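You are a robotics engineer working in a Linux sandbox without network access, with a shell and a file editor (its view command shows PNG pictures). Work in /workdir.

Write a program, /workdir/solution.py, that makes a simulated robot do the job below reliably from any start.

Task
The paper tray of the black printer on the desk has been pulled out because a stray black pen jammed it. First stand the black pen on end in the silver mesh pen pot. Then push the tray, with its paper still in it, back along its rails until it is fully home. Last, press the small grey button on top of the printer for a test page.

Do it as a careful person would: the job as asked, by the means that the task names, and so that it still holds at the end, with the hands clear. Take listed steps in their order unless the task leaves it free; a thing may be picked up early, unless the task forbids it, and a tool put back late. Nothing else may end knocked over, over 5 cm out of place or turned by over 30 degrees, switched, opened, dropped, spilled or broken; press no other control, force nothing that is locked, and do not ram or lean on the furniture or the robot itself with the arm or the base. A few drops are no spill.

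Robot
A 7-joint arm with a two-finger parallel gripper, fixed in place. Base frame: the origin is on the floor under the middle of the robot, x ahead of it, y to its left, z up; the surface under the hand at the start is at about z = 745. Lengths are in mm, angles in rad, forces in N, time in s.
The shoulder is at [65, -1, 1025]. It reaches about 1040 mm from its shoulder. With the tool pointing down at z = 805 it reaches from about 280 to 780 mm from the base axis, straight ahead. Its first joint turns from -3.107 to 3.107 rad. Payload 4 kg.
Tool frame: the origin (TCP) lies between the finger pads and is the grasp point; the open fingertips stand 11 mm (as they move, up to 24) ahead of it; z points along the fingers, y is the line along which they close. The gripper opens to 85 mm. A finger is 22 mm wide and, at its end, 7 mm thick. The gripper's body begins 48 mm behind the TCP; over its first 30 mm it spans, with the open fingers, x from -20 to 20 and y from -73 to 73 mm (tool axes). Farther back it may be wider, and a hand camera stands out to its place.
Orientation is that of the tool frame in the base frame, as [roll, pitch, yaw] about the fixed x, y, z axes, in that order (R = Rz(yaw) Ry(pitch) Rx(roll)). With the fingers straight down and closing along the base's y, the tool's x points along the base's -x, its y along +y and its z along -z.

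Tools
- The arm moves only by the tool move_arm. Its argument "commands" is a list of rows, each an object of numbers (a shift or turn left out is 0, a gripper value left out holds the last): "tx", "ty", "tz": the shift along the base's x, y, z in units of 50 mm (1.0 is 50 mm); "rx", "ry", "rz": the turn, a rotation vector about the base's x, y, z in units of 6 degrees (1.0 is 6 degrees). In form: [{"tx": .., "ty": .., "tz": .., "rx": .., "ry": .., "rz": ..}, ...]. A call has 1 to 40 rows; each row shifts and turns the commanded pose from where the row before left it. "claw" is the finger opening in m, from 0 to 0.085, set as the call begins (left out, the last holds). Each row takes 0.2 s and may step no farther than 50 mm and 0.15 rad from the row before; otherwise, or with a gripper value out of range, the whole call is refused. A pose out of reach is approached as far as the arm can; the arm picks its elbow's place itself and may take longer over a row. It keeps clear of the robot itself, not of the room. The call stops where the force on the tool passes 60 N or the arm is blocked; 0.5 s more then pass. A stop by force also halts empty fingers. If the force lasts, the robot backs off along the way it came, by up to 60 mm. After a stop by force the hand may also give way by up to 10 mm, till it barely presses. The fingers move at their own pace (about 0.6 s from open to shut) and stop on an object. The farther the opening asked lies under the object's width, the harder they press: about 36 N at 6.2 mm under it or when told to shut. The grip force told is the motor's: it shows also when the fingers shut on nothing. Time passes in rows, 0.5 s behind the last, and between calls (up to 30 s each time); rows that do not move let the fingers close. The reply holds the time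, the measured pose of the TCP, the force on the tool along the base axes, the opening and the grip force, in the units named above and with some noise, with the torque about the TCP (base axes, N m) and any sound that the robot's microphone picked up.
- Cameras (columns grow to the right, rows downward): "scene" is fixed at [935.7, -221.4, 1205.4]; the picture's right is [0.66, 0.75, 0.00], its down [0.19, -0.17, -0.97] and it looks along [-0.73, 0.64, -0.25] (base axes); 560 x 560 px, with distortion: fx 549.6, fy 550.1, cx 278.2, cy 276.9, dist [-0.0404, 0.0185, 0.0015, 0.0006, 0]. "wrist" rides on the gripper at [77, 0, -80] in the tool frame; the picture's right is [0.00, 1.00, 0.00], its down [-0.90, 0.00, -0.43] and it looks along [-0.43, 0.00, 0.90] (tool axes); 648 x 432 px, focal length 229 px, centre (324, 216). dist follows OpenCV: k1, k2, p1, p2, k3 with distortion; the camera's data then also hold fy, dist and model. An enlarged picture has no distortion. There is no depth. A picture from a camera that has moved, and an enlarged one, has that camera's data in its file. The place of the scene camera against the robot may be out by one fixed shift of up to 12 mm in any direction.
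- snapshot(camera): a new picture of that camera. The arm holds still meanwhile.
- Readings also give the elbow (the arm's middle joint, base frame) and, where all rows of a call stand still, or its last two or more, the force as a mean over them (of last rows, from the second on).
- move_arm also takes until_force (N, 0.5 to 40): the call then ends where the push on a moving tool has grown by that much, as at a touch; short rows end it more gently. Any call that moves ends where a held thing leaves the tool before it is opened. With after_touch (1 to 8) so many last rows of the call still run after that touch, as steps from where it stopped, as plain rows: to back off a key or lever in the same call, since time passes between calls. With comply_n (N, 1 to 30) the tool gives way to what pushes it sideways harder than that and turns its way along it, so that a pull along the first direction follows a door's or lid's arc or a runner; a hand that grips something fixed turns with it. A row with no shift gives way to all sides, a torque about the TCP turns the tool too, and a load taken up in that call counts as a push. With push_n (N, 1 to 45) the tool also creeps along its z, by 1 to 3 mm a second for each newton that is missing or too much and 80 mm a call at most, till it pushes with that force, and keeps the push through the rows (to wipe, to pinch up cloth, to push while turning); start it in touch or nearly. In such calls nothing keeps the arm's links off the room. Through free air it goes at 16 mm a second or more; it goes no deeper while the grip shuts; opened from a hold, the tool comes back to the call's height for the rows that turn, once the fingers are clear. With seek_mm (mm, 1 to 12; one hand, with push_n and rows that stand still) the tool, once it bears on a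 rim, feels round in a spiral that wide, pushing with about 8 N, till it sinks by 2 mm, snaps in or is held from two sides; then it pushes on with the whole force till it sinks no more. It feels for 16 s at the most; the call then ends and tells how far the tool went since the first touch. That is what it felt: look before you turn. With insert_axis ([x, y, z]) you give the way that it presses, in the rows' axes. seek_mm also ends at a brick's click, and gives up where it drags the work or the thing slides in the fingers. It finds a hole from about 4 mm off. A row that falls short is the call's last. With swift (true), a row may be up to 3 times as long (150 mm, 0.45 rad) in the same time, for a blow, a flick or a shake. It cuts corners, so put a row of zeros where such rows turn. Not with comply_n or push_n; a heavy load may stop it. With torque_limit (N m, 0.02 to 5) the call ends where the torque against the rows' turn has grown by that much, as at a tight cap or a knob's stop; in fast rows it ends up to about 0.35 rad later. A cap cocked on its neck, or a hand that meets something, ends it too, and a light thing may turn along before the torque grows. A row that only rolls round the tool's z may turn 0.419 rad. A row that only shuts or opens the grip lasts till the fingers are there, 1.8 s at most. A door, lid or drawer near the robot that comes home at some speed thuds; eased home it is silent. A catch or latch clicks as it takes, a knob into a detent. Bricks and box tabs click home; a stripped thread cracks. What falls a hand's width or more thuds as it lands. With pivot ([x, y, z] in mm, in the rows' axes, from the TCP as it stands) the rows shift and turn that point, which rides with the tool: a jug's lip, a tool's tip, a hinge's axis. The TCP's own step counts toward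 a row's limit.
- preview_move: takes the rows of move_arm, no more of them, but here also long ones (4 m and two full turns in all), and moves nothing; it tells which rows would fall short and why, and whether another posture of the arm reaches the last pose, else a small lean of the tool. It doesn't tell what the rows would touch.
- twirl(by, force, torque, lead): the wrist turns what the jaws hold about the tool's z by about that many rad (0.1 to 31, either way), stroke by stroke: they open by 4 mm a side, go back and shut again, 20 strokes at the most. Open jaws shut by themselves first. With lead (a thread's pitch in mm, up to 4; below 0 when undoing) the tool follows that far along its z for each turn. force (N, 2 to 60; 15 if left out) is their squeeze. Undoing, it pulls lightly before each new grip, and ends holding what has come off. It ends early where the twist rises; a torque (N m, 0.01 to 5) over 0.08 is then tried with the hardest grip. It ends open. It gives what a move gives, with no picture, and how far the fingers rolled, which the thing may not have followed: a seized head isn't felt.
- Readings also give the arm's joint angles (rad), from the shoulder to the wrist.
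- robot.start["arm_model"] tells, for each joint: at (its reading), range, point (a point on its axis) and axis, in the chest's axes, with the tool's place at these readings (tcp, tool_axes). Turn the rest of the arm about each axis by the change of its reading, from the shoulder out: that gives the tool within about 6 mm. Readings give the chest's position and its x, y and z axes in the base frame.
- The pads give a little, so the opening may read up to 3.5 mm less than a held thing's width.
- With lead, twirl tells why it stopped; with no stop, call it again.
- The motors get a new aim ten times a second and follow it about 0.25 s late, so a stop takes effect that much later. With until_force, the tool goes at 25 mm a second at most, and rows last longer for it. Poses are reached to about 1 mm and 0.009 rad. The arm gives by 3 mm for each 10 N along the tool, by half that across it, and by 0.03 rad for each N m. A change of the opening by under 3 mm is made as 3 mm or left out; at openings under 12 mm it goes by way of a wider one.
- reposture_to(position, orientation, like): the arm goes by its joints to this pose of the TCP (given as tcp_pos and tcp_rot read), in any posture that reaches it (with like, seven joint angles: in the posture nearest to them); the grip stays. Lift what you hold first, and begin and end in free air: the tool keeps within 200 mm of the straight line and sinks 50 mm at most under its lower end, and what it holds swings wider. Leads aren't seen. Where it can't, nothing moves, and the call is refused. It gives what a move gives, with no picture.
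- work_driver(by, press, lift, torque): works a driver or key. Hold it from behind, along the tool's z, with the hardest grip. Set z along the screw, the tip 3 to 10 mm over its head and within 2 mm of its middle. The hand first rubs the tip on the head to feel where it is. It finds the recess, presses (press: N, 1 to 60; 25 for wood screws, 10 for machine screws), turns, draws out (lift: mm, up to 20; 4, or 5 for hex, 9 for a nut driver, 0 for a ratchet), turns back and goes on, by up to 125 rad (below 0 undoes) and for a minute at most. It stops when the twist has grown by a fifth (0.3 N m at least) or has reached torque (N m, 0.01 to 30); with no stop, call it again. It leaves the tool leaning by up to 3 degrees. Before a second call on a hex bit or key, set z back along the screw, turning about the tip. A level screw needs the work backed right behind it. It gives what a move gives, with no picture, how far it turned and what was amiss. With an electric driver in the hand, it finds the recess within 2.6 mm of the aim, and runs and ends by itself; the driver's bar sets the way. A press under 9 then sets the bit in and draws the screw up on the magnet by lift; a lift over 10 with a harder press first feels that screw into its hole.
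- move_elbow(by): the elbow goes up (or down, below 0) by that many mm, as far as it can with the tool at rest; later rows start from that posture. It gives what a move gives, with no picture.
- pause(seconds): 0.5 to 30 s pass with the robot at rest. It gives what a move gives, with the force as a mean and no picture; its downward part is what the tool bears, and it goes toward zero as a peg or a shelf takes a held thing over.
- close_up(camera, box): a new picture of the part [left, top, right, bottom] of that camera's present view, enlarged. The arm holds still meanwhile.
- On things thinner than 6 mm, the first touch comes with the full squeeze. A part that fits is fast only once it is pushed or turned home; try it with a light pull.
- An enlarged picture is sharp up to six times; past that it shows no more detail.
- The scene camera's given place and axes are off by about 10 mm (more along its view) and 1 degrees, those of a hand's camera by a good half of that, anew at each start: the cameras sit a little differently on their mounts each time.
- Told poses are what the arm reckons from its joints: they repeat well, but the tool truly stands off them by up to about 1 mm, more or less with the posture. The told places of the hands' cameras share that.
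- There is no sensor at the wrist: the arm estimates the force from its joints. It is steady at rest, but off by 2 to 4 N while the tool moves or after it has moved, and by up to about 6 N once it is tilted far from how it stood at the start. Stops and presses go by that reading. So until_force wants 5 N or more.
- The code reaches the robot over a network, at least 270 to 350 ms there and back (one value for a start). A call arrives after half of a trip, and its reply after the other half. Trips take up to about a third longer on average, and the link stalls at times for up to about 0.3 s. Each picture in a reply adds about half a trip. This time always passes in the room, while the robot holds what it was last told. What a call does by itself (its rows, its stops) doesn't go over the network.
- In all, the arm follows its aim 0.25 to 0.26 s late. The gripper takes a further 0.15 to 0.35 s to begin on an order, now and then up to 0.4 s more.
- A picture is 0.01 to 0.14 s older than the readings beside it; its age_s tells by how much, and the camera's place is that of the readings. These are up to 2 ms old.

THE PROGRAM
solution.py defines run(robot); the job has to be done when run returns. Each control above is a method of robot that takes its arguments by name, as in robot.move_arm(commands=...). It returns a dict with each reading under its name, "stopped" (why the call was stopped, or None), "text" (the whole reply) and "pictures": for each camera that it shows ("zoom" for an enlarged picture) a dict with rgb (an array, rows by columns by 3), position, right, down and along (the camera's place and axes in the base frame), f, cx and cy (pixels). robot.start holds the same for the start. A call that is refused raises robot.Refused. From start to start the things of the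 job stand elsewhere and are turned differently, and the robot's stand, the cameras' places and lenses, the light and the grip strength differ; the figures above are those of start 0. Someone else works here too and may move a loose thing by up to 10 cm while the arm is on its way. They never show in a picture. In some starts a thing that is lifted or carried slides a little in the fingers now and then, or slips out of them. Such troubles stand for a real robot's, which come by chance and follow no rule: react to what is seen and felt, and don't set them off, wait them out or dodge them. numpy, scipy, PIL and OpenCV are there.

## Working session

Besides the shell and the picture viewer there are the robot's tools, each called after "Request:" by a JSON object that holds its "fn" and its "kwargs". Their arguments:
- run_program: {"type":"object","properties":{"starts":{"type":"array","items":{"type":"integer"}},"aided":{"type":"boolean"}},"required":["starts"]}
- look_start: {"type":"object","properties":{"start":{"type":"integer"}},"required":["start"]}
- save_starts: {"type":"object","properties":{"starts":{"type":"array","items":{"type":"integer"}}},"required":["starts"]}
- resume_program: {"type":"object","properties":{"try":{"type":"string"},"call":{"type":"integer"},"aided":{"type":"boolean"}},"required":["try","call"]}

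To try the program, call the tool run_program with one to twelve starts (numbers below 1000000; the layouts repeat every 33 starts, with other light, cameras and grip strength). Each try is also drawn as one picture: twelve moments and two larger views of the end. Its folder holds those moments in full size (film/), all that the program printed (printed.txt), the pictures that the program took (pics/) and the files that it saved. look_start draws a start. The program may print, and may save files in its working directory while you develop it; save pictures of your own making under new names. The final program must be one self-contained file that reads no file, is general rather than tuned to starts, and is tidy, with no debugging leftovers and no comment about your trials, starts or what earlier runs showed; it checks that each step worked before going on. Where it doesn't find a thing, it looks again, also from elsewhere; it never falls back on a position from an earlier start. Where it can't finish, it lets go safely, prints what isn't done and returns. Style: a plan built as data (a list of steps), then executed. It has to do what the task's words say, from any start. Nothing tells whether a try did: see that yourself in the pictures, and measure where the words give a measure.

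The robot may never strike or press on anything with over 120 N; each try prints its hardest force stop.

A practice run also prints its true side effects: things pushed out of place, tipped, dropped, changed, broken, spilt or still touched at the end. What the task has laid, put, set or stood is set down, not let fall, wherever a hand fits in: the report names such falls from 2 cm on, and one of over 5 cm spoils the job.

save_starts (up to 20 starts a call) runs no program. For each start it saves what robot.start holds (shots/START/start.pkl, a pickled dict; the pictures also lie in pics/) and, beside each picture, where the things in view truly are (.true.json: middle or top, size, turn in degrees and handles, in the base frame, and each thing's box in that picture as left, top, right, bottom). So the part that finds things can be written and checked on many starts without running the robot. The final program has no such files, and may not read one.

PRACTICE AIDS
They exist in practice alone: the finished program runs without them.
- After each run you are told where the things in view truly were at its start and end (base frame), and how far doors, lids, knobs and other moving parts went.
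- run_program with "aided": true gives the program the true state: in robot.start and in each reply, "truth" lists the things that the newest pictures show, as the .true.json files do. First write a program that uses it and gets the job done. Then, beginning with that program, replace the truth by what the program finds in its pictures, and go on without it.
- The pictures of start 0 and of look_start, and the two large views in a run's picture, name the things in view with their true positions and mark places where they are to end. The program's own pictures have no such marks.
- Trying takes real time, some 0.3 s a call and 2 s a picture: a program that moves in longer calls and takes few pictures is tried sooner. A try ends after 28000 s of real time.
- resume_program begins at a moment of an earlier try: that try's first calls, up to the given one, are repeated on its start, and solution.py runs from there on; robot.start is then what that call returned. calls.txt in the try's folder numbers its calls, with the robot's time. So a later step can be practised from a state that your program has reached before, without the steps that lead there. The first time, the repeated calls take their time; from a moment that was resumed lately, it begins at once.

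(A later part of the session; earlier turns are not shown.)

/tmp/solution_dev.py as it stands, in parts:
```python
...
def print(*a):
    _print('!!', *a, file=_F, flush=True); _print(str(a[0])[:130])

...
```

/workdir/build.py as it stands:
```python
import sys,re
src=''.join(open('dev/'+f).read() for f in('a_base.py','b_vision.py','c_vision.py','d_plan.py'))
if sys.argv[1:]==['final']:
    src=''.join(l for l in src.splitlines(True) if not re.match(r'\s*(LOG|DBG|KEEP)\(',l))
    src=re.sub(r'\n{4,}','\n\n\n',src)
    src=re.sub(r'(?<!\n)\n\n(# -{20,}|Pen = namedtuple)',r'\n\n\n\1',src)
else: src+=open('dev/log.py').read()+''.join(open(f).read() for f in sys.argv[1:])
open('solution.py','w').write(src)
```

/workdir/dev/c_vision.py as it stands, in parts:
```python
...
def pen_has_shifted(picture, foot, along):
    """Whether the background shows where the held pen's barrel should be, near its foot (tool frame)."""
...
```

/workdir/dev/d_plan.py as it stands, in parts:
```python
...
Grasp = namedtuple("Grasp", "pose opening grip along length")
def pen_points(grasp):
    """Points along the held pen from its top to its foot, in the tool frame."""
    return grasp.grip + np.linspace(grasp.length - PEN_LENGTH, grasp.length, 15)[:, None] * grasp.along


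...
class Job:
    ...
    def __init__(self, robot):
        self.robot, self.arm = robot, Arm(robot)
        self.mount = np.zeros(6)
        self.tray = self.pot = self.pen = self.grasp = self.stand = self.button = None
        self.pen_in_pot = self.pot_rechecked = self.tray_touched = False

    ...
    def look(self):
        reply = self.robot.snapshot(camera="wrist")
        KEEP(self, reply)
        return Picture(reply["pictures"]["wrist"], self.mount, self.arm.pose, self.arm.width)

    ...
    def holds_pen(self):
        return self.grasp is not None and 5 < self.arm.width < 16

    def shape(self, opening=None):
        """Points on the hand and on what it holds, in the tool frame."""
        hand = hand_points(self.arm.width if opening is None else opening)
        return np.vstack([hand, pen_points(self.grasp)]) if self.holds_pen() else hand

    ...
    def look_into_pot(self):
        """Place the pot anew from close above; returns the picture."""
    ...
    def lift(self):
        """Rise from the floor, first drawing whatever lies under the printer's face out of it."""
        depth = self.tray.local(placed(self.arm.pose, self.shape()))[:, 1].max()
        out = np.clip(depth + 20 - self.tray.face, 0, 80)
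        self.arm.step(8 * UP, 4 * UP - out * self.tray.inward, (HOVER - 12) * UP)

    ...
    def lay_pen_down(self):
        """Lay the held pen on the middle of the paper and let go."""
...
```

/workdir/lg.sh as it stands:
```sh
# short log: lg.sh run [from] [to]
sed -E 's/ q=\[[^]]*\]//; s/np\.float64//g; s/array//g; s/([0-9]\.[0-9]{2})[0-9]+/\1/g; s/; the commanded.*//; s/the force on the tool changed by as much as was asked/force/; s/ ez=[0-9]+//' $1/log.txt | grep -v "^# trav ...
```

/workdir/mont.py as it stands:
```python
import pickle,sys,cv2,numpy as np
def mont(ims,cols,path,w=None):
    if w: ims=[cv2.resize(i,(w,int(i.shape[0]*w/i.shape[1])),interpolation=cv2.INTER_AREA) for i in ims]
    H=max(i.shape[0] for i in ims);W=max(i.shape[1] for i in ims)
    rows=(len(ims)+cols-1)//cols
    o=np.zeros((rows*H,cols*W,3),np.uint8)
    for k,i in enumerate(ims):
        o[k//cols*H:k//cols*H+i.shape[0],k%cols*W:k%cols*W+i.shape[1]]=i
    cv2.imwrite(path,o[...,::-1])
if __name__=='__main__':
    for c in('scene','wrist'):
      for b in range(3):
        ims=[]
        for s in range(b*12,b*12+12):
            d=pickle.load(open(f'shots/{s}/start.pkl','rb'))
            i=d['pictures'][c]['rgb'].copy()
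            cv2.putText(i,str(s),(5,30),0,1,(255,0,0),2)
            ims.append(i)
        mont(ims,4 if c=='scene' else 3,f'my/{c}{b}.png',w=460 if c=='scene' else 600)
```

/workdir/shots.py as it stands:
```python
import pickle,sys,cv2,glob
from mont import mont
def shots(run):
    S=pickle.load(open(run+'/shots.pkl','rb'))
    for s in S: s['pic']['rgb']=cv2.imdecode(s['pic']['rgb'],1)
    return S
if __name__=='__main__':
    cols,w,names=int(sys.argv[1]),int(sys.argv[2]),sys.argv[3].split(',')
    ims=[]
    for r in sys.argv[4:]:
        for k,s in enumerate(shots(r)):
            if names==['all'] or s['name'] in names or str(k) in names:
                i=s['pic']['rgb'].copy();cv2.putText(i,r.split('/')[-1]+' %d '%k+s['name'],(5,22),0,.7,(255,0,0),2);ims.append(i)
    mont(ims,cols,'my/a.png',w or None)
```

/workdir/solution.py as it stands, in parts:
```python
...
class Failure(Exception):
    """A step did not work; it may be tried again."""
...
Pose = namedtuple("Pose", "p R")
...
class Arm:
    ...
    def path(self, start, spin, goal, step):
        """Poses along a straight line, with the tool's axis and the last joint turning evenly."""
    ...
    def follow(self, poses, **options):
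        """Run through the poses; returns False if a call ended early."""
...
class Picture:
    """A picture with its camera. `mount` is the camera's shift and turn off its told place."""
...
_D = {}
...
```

```bash
cd /workdir && bash lg.sh runs/038_start1083 "." "== carry" | grep -E "^@|rake|drawn|slide|stopped|# pen" | cut -c1-160; echo; bash lg.sh runs/036_start1035 "== pick up" "== find the pen $" | head -5 >/dev/null; grep -n "" runs/036_start1035/log.txt | sed -E 's/ q=\[[^]]*\]//; s/np\.float64//g; s/array//g; s/([0-9]\.[0-9]{2})[0-9]+/\1/g; s/; the commanded.*//; s/the force on the tool changed by as much as was asked/force/; s/ ez=[0-9]+//' | awk '/== pick up/{p=1} /!! Could not pick/{print; exit} p' | grep -v "# way" | cut -c1-175
```

```text
@ 0 find_pen w=27.9 pen [420.0, 711.0, 787.0] -21.0 179 pot [400.0, 200.0, 794.0]
@ 1 look_into_pot w=27.9 pen [420.0, 711.0, 787.0] -21.0 179 pot [400.0, 200.0, 794.0]
@ 2 views w=27.9 pen [420.0, 711.0, 787.0] -21.0 179 pot [400.0, 200.0, 794.0]
@ 3 views w=27.9 pen [420.0, 711.0, 787.0] -21.0 179 pot [400.0, 200.0, 794.0]
# drawn out to 226.7 
@ 4 track_tray w=0.0 pen [420.0, 687.0, 787.0] -21.0 179 pot [400.0, 200.0, 794.0]
# slide 3.88 
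@ 5 find_pen w=0.0 pen [420.0, 687.0, 787.0] -21.0 179 pot [400.0, 200.0, 794.0]
# pen Pen(centre=([416.90, 689.31, 787.        ]), axis=([-0.91,  0.41 ,  0.        ]), floor=782.0) local [-24. 237. 787.] 
# rake [ 49. 211. 807.] z [-0.08  0.78 -0.62] spin 1.9 pull [-21. -46.   0.] 
  t=132.1 n=27 {'until_force': 6} p=[490.8, 649.4, 817.4] F=[3.3, 0.7, 1.3] w=0.0 g=17.2 {'stopped': 'stopped in row 8: force
@ 6 track_tray w=0.0 pen [420.0, 687.0, 787.0] -21.0 179 pot [400.0, 200.0, 794.0]
# slide -0.33 
@ 7 find_pen w=0.0 pen [420.0, 687.0, 787.0] -21.0 179 pot [400.0, 200.0, 794.0]
# pen Pen(centre=([418.33 , 692.88, 787.        ]), axis=([-0.86,  0.49 ,  0.        ]), floor=782.0) local [-22. 241. 787.] 
# rake [ 49. 211. 807.] z [-0.    0.78 -0.62] spin 2.0 pull [-25. -43.   0.] 
  t=158.8 n=28 {'until_force': 6} p=[489.4, 649.4, 816.7] F=[1.2, -0.4, 1.4] w=0.0 g=17.0 {'stopped': 'stopped in row 10: force
@ 8 track_tray w=0.0 pen [420.0, 687.0, 787.0] -21.0 179 pot [400.0, 200.0, 794.0]
# slide -0.08 
@ 9 find_pen w=0.0 pen [420.0, 687.0, 787.0] -21.0 179 pot [400.0, 200.0, 794.0]
# pen Pen(centre=([418.26, 693.48, 787.        ]), axis=([-0.86,  0.50,  0.        ]), floor=782.0) local [-22. 242. 787.] 
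# rake [ 49. 211. 807.] z [ 0.01  0.78 -0.62] spin 2.0 pull [-25. -43.   0.] 
  t=189.5 n=28 {'until_force': 6} p=[489.6, 663.0, 805.2] F=[2.2, -0.6, 0.1] w=0.0 g=16.5 {'stopped': 'stopped in row 28: force
@ 10 track_tray w=0.0 pen [418.0, 687.0, 788.0] -56.0 90 pot [400.0, 200.0, 794.0]
# slide -0.06 
@ 11 find_pen w=0.0 pen [418.0, 687.0, 788.0] -56.0 90 pot [400.0, 200.0, 794.0]
# pen Pen(centre=([416.70 , 690.56, 787.        ]), axis=([-0.53,  0.84,  0.        ]), floor=782.0) local [-24. 239. 787.] 
@ 12 pick_pen_hover_over_pen w=27.9 pen [418.0, 687.0, 788.0] -56.0 90 pot [400.0, 200.0, 794.0]
@ 13 carry_pen w=9.1 pen [420.0, 184.0, 948.0] -40.0 90 inhand along -4.2 side 1.1 out -0.3 tilt exp 80 pot [400.0, 200.0, 794.0]
@ 14 lower_pen w=9.1 pen [421.0, 184.0, 903.0] -40.0 90 inhand along -5.4 side 0.5 out 0.4 tilt exp 80 pot [400.0, 200.0, 794.0]
  t=252.2 n=40 {'until_force': 5} p=[411.9, 191.3, 871.6] F=[1.8, 0.9, 2.5] w=9.1 g=21.1 {'stopped': 'stopped in row 34: force
@ 15 <module>_lower_pen w=9.1 pen [420.0, 184.0, 820.0] -38.0 90 inhand along -5.2 side -0.4 out -0.8 tilt exp 80 pot [400.0, 200.0, 794.0]
@ 16 look_into_pot w=28.3 pen [421.0, 184.0, 820.0] -38.0 90 pot [400.0, 200.0, 794.0]

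37:# == pick up the pen {'pen': [1.0, 0.93, 1.0]}
38:# pen Pen(centre=([444.43 , 520.99, 787.        ]), axis=([-0.76,  0.64 ,  0.        ]), floor=782.0) local [  4.  45. 787.] 
39:# grasp open 28 along [0.91 0.   0.42] length 116.0 z [ 0.32 -0.27 -0.91] 
41:  t=50.1 n=34 {'claw': 0.02} p=[410.0, 549.6, 868.8] F=[0.5, 0.5, 1.2] w=28.1 g=0.0 
42:@ 8 pick_pen_hover_over_pen w=28.1 pen [447.0, 517.0, 787.0] -40.0 0 pot [400.0, 200.0, 794.0]
43:# seen Pen(centre=([445.22, 520.72 , 787.        ]), axis=([-0.76,  0.64,  0.        ]), floor=782.0) {'pen': [1.0, 0.97, 1.0]}
44:# off 0.1 along -0.8 turn -0.00 
45:  t=52.5 n=4 {} p=[410.1, 550.0, 822.5] F=[0.4, 0.5, 1.9] w=28.1 g=0.0 
46:  t=57.4 n=20 {'until_force': 5} p=[409.9, 550.0, 808.0] F=[0.5, -0.6, 2.1] w=28.1 g=0.2 {'stopped': 'stopped in row 20: force
47:# above -0.5 
48:  t=58.4 n=1 {} p=[410.2, 550.3, 809.1] F=[0.5, 0.0, 1.6] w=28.1 g=0.0 
49:  t=60.5 n=0 {'claw': 0} p=[410.3, 550.6, 808.7] F=[1.5, -0.4, 2.4] w=11.7 g=32.0 
50:  t=63.2 n=9 {} p=[410.4, 525.6, 869.3] F=[1.8, 0.4, 1.9] w=10.1 g=30.9 
51:# == carry the pen to the pot 
53:  t=71.1 n=32 {} p=[397.0, 206.4, 991.2] F=[1.4, 0.4, -0.7] w=10.1 g=31.8 
54:@ 9 carry_pen w=10.1 pen [383.0, 231.0, 938.0] 73.0 89 inhand along 2.4 side -5.2 out 14.7 tilt exp 80 pot [400.0, 200.0, 794.0]
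55:# hold is good, roomy True {'missing': 4, 'clear': 1.0, 'width': 3.08}
56:# == stand the pen on the pot's floor 
57:  t=74.9 n=12 {'until_force': 7} p=[396.9, 206.5, 945.8] F=[0.3, 0.1, -0.1] w=10.1 g=32.3 
58:@ 10 lower_pen w=10.1 pen [383.0, 232.0, 893.0] 77.0 89 inhand along 2.0 side -5.8 out 15.2 tilt exp 80 pot [400.0, 200.0, 794.0]
59:# entered True pot [398.43 203.46 745.        ] 3.6 {'pot': 0.95}
60:  t=79.2 n=14 {'until_force': 7} p=[396.8, 206.8, 891.1] F=[0.3, -0.5, -0.2] w=10.1 g=32.0 
61:  t=83.5 n=40 {'until_force': 5} p=[397.3, 207.1, 877.6] F=[1.3, 0.3, -0.9] w=10.1 g=31.6 {'stopped': 'stopped in row 17: force
62:  t=84.6 n=1 {} p=[397.0, 207.1, 881.1] F=[0.9, -1.0, 0.2] w=10.1 g=31.9 
63:  t=87.2 n=35 {'until_force': 8} p=[396.6, 206.6, 877.6] F=[1.7, -1.6, -0.2] w=10.1 g=32.1 {'stopped': 'stopped in row 9: force
64:  t=88.2 n=1 {} p=[396.9, 206.6, 880.3] F=[0.3, -2.1, -0.9] w=10.1 g=31.2 
65:# left 13.6 
66:@ 11 <module>_lower_pen w=10.1 pen [382.0, 231.0, 827.0] 84.0 90 inhand along 2.2 side -4.1 out 15.4 tilt exp 80 pot [402.0, 190.0, 794.0]
67:# == let go of the pen 
68:  t=89.8 n=1 {} p=[396.8, 206.5, 882.2] F=[1.1, -1.2, -0.5] w=10.1 g=31.7 
69:  t=91.8 n=0 {'claw': 28.0} p=[396.9, 206.5, 882.2] F=[1.0, -0.8, -0.5] w=27.7 g=0.0 
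70:  t=94.7 n=10 {} p=[417.7, 180.6, 1015.0] F=[0.3, -0.9, -1.9] w=27.7 g=0.1 
72:  t=99.1 n=16 {} p=[338.5, 197.7, 985.5] F=[0.9, -1.9, 1.1] w=27.7 g=0.1 
73:@ 12 look_into_pot w=27.7 pen [338.0, 288.0, 751.0] -53.0 54 pot [402.0, 190.0, 794.0]
74:# pot [401.43 190.46 745.        ] {'pot': 0.99}
75:!! Could not let go of the pen: the pen does not stand in the pot.
76:# == find the pen {'stands': 0.05}
78:  t=103.4 n=12 {} p=[370.9, 513.8, 983.4] F=[0.6, -0.5, 0.0] w=27.7 g=0.0 
79:@ 13 find_pen w=27.7 pen [338.0, 288.0, 751.0] -53.0 54 pot [402.0, 190.0, 794.0]
81:  t=107.6 n=12 {} p=[339.2, 186.8, 985.8] F=[0.4, -0.6, 1.0] w=27.7 g=0.0 
82:@ 14 look_into_pot w=27.7 pen [338.0, 288.0, 751.0] -53.0 54 pot [402.0, 190.0, 794.0]
83:# pot [401.43 190.46 745.        ] {'pot': 0.99}
85:  t=110.2 n=4 {} p=[356.0, 188.1, 1019.5] F=[1.9, 0.2, -0.5] w=27.7 g=0.1 
86:@ 15 views w=27.7 pen [338.0, 288.0, 751.0] -53.0 54 pot [402.0, 190.0, 794.0]
87:# == pick up the pen {'pen': [1.0, 0.72, 1.0], 'hue': 0.00}
88:# pen Pen(centre=([335.46 , 292.47, 750.        ]), axis=([-0.60,  0.79,  0.        ]), floor=745.0) local [-105. -184.  750.] 
89:# grasp open 28 along [0.82 0.   0.57] length 116.0 z [ 0.35 -0.46 -0.82] 
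91:  t=117.6 n=27 {'claw': 0.02} p=[305.7, 333.5, 830.3] F=[0.2, 0.8, 1.8] w=27.7 g=0.1 
92:  t=118.7 n=1 {} p=[305.9, 332.0, 831.6] F=[-0.6, 0.3, 1.2] w=27.7 g=0.1 
93:@ 16 pick_pen_hover_over_pen w=27.7 pen [338.0, 288.0, 751.0] -53.0 54 pot [402.0, 190.0, 794.0]
94:# seen None {'pen': [1.0, 0.83, 0.0], 'hue': 0.05}
95:!! Could not pick up the pen: the pen has moved.
```

```bash
cd /workdir && python - <<'E'
import glob,re
for f in sorted(glob.glob('runs/0[123]*/log.txt')):
    L=open(f).read().splitlines(); out=[]
    for i,l in enumerate(L):
        m=re.match(r'@ (\d+) carry_pen w=([\d.]+).*inhand along (\S+) side (\S+) out (\S+)',l)
        if m:
            nx=' '.join(L[i+1:i+3]); w=re.search(r"'missing': (\d+), 'clear': ([\d.]+), 'width': ([\d.nan]+)",nx)
            left=[re.search(r'# left (\S+)',x) for x in L[i:i+16]]; left=[x.group(1) for x in left if x][:1]
            if w and (abs(float(m.group(5)))>2.5 or abs(float(m.group(4)))>3 or int(w.group(1))>0 or float(w.group(3))<6.5): print(f[5:-8],m.groups(),w.groups(),left)
            elif w: out.append(w.group(3))
    if out: print(*out,end=' ')
E
echo; grep -h "# left" runs/0[23]*/log.txt | awk '{print $3}' | sort -n | tr '\n' ' '; grep -n "def pen_has_shifted" -A 12 dev/c_vision.py; python shots.py 2 0 9,10,11,12 runs/036_start1035
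```

```text
013_start17 ('10', '9.3', '-4.9', '1.0', '0.0') ('0', '1.0', '6.0') []
8.5 8.04 013_start9 ('14', '12.4', '5.0', '-3.4', '0.8') ('0', '0.94', '8.5') []
8.5 8.5 8.5 8.5 8.04 8.04 8.04 8.5 8.0 9.0 8.5 8.5 8.5 015_start15 ('9', '9.6', '-4.2', '-1.5', '0.6') ('0', '0.37', '1.04') []
10.0 8.5 8.5 015_start9 ('9', '12.4', '5.3', '-3.2', '1.4') ('0', '0.94', '8.0') ['5.8']
9.5 018_start12 ('9', '10.1', '0.8', '-0.8', '14.7') ('5', '1.0', '0.36') []
8.5 9.0 022_start30 ('33', '9.2', '-2.8', '-0.4', '-0.0') ('0', '1.0', '6.0') ['-2.8']
8.5 8.5 9.5 8.5 8.5 8.5 8.5 11.0 6.5 036_start1035 ('9', '10.1', '2.4', '-5.2', '14.7') ('4', '1.0', '3.08') ['13.6']
8.5 10.54 8.5 9.54 10.5 10.04 8.0 11.0 9.5 8.5 6.5 
-5.4 -5.3 -5.1 -4.7 -4.6 -4.4 -4.2 -3.9 -3.8 -3.7 -2.8 2.9 3.6 4.0 4.4 4.5 4.8 5.6 6.0 6.0 6.9 13.6 156:def pen_has_shifted(picture, foot, along):
157-    """Whether the background shows where the held pen's barrel should be, near its foot (tool frame)."""
158-    places, sides = np.arange(-60.0, -25), np.arange(-22, 22.1, 0.5)
159-    rgb, seen = picture.sample(placed(picture.hand, grid(foot, np.eye(3)[1], along, sides, places)))
160-    value = rgb.max(axis=-1)
161-    flank = np.median(value[:, np.abs(sides) > 12], axis=1)
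162-    clear = seen.all(axis=1) & (flank > 0.35 * picture.level)
163-    width = (value < 0.6 * flank[:, None])[:, np.abs(sides) < 12].sum(axis=1) * 0.5
164-    DBG(missing=np.sum(clear & (width < 1.5)), clear=clear.mean(), width=np.percentile(width, 12))
165-    return np.sum(clear & (width < 1.5)) > 4
166-
167-
168-def button_in(picture, expected):
```

View /workdir/my/a.png

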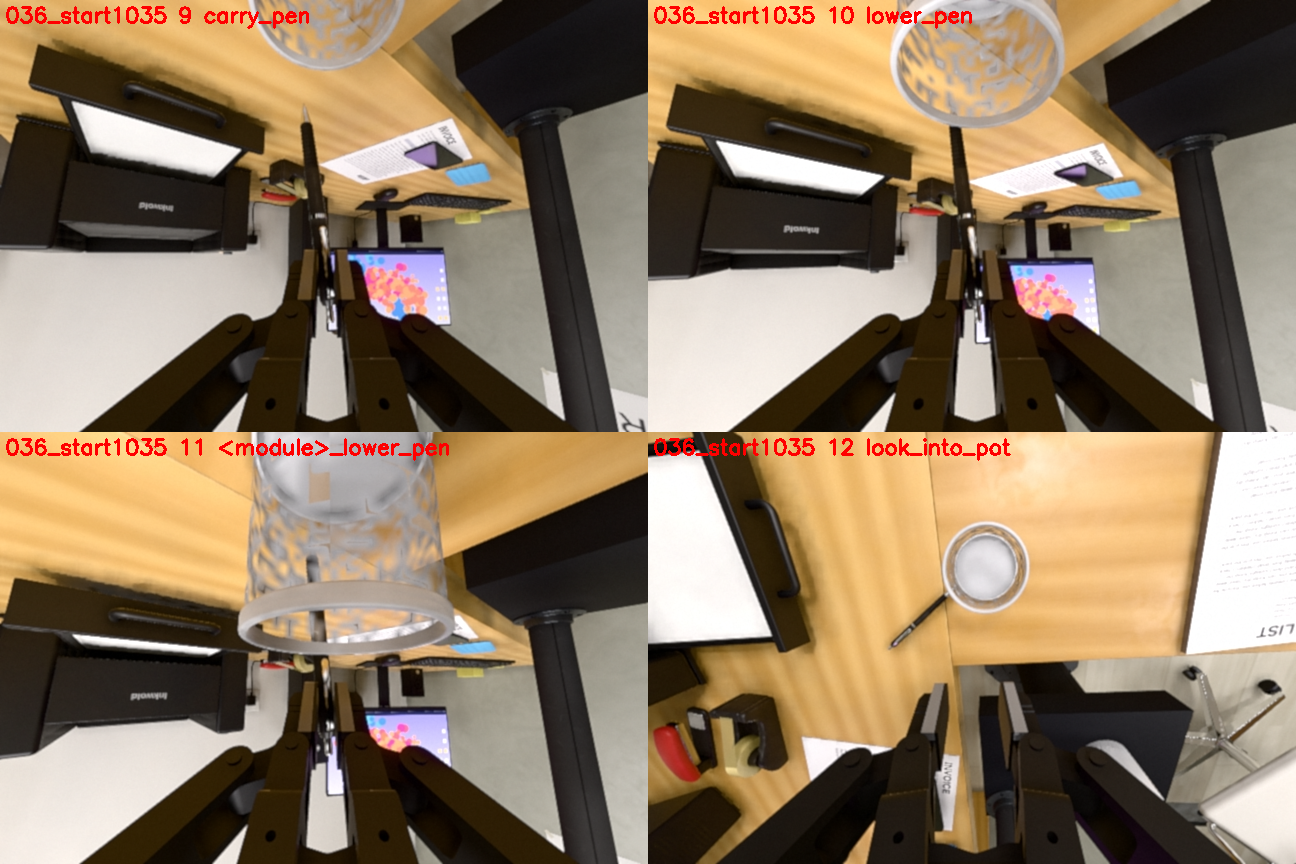

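```bash
cd /workdir && python - <<'E'
import glob,re
rows=[]
for f in sorted(glob.glob('runs/0[123]*/log.txt')):
    L=open(f).read().splitlines(); w0=w1=None
    for i,l in enumerate(L):
        if "{'claw': 0}" in l and 'n=0' in l:
            w0=float(re.search(r' w=([\d.]+)',l).group(1)); m=re.search(r' w=([\d.]+)',' '.join(L[i+1:i+2])); w1=m and float(m.group(1))
        m=re.match(r'@ (\d+) carry_pen w=([\d.]+).*inhand along (\S+) side (\S+) out (\S+)',l)
        if m and w0: rows.append((w0,w1,float(m.group(2)),float(m.group(3)),float(m.group(4)),float(m.group(5)),f[5:-8]))
print(len(rows))
for r in sorted(rows):
    if r[0]>9.7 or abs(r[0]-r[2])>0.3 or abs(r[5])>1.5: print(r)
print(sorted({(r[0],r[2]) for r in rows if r[0]<=9.7}))
E
```

```text
48
(9.7, 9.7, 9.2, -7.6, -0.5, 0.8, '018_start11')
(9.9, 9.9, 9.9, 3.5, -1.3, -0.3, '018_start21')
(9.9, 9.9, 9.9, 4.0, 1.1, -1.8, '036_start862')
(10.1, 10.1, 10.1, 3.6, 2.0, -0.3, '018_start12')
(11.2, 10.9, 10.9, 4.5, -0.3, 0.1, '027_start404')
(11.5, 11.5, 10.0, 5.1, -1.0, 0.4, '013_start24')
(11.6, 11.6, 11.6, 6.0, -0.6, -0.3, '028_start129')
(11.7, 10.1, 10.1, 2.4, -5.2, 14.7, '036_start1035')
(11.9, 11.9, 11.9, 5.0, 0.0, 0.3, '015_start19')
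(11.9, 11.9, 11.9, 6.0, 0.6, -0.6, '027_start129')
(12.0, 11.3, 10.1, 0.8, -0.8, 14.7, '018_start12')
(12.0, 12.0, 12.0, 2.2, 0.3, -0.9, '015_start13')
(12.0, 12.0, 12.0, 2.8, -1.2, -0.3, '015_start29')
(12.0, 12.0, 12.0, 4.0, -1.6, -0.1, '015_start12')
(12.0, 12.0, 12.0, 4.4, -0.5, 0.3, '013_start30')
(12.0, 12.0, 12.0, 4.5, -1.1, 0.1, '028_start404')
(12.2, 12.2, 12.2, 3.1, 0.1, -0.6, '015_start10')
(12.3, 12.3, 12.3, 4.4, -0.4, 0.5, '015_start14')
(12.3, 12.3, 12.3, 4.9, -1.0, -1.1, '036_start1065')
(12.4, 12.4, 12.4, 4.9, -2.7, 1.0, '013_start9')
(12.4, 12.4, 12.4, 5.0, -3.4, 0.8, '013_start9')
(12.4, 12.4, 12.4, 5.0, -0.8, 1.2, '013_start9')
(12.4, 12.4, 12.4, 5.1, -2.6, 0.3, '013_start9')
(12.4, 12.4, 12.4, 5.2, -2.8, 0.7, '013_start9')
(12.4, 12.4, 12.4, 5.3, -3.2, 1.4, '015_start9')
(12.4, 12.4, 12.4, 5.4, -2.9, 1.5, '013_start9')
(12.4, 12.4, 12.4, 5.4, -2.6, 0.7, '013_start9')
(12.4, 12.4, 12.4, 5.5, -2.5, 1.3, '013_start9')
(12.4, 12.4, 12.4, 5.6, -2.8, 0.8, '013_start9')
(12.4, 12.4, 12.4, 5.6, -2.4, 1.2, '013_start9')
(12.5, 12.5, 12.5, 1.8, -0.1, 1.8, '024_start0')
(12.5, 12.5, 12.5, 3.7, 0.1, -0.3, '036_start1099')
(12.5, 12.5, 12.5, 6.1, 1.0, 0.5, '036_start1035')
(12.8, 12.8, 12.5, 6.1, -2.2, 0.9, '023_start24')
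[(9.1, 9.1), (9.2, 9.2), (9.3, 9.3), (9.6, 9.6), (9.7, 9.2)]
```

```bash
cd /workdir && grep -n "def pick_pen" -A 16 dev/d_plan.py && grep -n "def carry_pen" -A 42 dev/d_plan.py | cut -c1-150
```

```text
306:    def pick_pen(self):
307-        arm, grasp = self.arm, self.hover_over_pen()
308-        arm.go(shifted(grasp.pose, 14 * UP), step=15)
309-        above = arm.touch_down(14, 6)
310-        LOG(f"above {above:.1f}")
311-        if above < 3:
312-            arm.follow([shifted(arm.pose, 1.2 * UP)])
313-            arm.grip(0)
314-            self.grasp = grasp
315-        self.lift()
316-        if not self.holds_pen():
317-            raise Failure("the fingers missed the pen")
318-
319-    def lift(self):
320-        """Rise from the floor, first drawing whatever lies under the printer's face out of it."""
321-        depth = self.tray.local(placed(self.arm.pose, self.shape()))[:, 1].max()
322-        out = np.clip(depth + 20 - self.tray.face, 0, 80)
381:    def carry_pen(self):
382-        """Turn the pen upright over the open desk, bring it over the pot and see how it sits in the fingers."""
383-        if not self.holds_pen():
384-            raise Failure("the pen has slipped out")
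385-        self.stand = cheapest(placements(self.arm, self.tray, self.pot, self.grasp))
386-        if self.stand is None:
387-            raise Failure("the pot is out of reach")
388-        above = shifted(self.stand, ABOVE_POT * UP)
389-        before = shifted(above, 130 * unit(level(self.paper_middle() - self.pot)))
390-        roomy = self.arm.ease(before) > 0.2 and self.clearance(placed(before, self.shape())) > 25
391-        self.travel(*([before, above] if roomy else [above]))
392-        if pen_has_shifted(self.look(), pen_points(self.grasp)[-1], self.grasp.along):
393-            raise Failure("the pen has shifted in the fingers")
394-        LOG(f"hold is good, roomy {roomy}")
395-
396-    def lower_pen(self):
397-        """Lower the pen until its foot rests on the pot's floor."""
398-        arm, above = self.arm, self.arm.pose
399-        entered = arm.feel(-45 * UP, 7, 4.0) < 5 and self.holds_pen()
400-        pot = pot_in(self.look(), self.pot, 130, 0.45)
401-        LOG(f"entered {entered} pot {pot} {pot is not None and np.linalg.norm(pot - self.pot).round(1)}")
402-        if entered and (self.pot_rechecked or pot is not None and np.linalg.norm(pot - self.pot) < 20):
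403-            arm.feel(-55 * UP, 7, 4.0)
404-            if self.holds_pen():
405-                left = arm.touch_down(arm.pose.p[2] - self.stand.p[2], 20)
406-                LOG(f"left {left:.1f}")
407-                KEEP(self)
408-                if left < 20 and self.holds_pen():
409-                    return
410-        arm.follow([above])
411-        if self.holds_pen():
412-            self.look_into_pot()
413-        self.pot_rechecked = self.holds_pen()
414-        raise Failure("the pen did not reach the pot's floor")
415-
416-    def release_pen(self):
417-        arm = self.arm
418-        arm.follow([shifted(arm.pose, 1.5 * UP)])
419-        arm.grip(RELEASE)
420-        self.grasp = None
421-        arm.step(20 * UP - 40 * arm.pose.R[:, 2], 90 * UP, step=15)
422-        self.pen_in_pot = True
423-        if not pen_stands(self.look_into_pot(), self.pot):
```

```bash
cd /workdir && python - <<'E'
p='dev/d_plan.py'; s=open(p).read()
def rep(a,b):
    global s
    assert s.count(a)==1,a
    s=s.replace(a,b)
rep('''            self.grasp = grasp
        self.lift()''','''            self.grasp, self.grip_width = grasp, arm.width
        self.lift()''')
rep('''self.tray = self.pot = self.pen = self.grasp = self.stand = self.button = None''','''self.tray = self.pot = self.pen = self.grasp = self.grip_width = self.stand = self.button = None''')
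rep('''    def shape(self, opening=None):''','''    def hold_is_sound(self):
        """Whether the pen is held and the fingers have not closed further, as they do when it twists."""
        return self.holds_pen() and abs(self.arm.width - self.grip_width) < 1

    def shape(self, opening=None):''')
rep('''        if not self.holds_pen():
            raise Failure("the pen has slipped out")''','''        if not self.hold_is_sound():
            raise Failure("the pen is not held as it was grasped")''')
rep('''        if pen_has_shifted(self.look(), pen_points(self.grasp)[-1], self.grasp.along):''','''        if not self.hold_is_sound() or pen_has_shifted(self.look(), pen_points(self.grasp)[-1], self.grasp.along):''')
rep('''        """Lower the pen until its foot rests on the pot's floor."""''','''        """Lower the pen until its foot rests on the pot's floor; after a second miss, lay it down to take it anew."""''')
rep('''4.0) < 5 and self.holds_pen()''','''4.0) < 5 and self.hold_is_sound()''')
rep('''if left < 20 and self.holds_pen():''','''if left < 11 and self.holds_pen():''')
rep('''        arm.follow([above])
        if self.holds_pen():
            self.look_into_pot()
''','''        arm.follow([above])
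        if self.holds_pen() and self.pot_rechecked:
            self.lay_pen_down()
        elif self.holds_pen():
            self.look_into_pot()
''')
open(p,'w').write(s)
p='dev/c_vision.py'; s=open(p).read()
s=s.replace("width < 1.5","width < 4")
open(p,'w').write(s)
E
python build.py final && awk 'length>120' solution.py; python build.py && cat > t21.py <<'E'
import os,sys,glob; sys.path.insert(0,'/workdir')
from shots import shots
fs=sorted(glob.glob('/workdir/runs/0[123]*/shots.pkl')); os.chdir('/tmp/w')
import solution as S, numpy as np
res=[]
for f in fs:
    try: sh=shots(os.path.dirname(f))
    except Exception: continue
    for s in sh:
        if s['name']=='carry_pen' and s.get('grasp'):
            g=S.Grasp(None,*s['grasp']); pic=S.Picture(s['pic'],s['mount'],S.Pose(*s['pose']),s['width'])
            S.pen_has_shifted(pic,S.pen_points(g)[-1],g.along); res.append((int(S._D['missing']),f.split('/')[-2]))
print(len(res),[r for r in res if r[0]>0])
E
python t21.py
```

```text
48 [(5, '018_start12'), (5, '036_start1035')]
```

```bash
cd /workdir && sed -i 's/return np.sum(clear \& (width < 4)) > 4/return np.sum(clear \& (width < 4)) > 2/' dev/c_vision.py && grep -n "width < 4" dev/c_vision.py && python build.py
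```

```text
164:    DBG(missing=np.sum(clear & (width < 4)), clear=clear.mean(), width=np.percentile(width, 12))
165:    return np.sum(clear & (width < 4)) > 2
```

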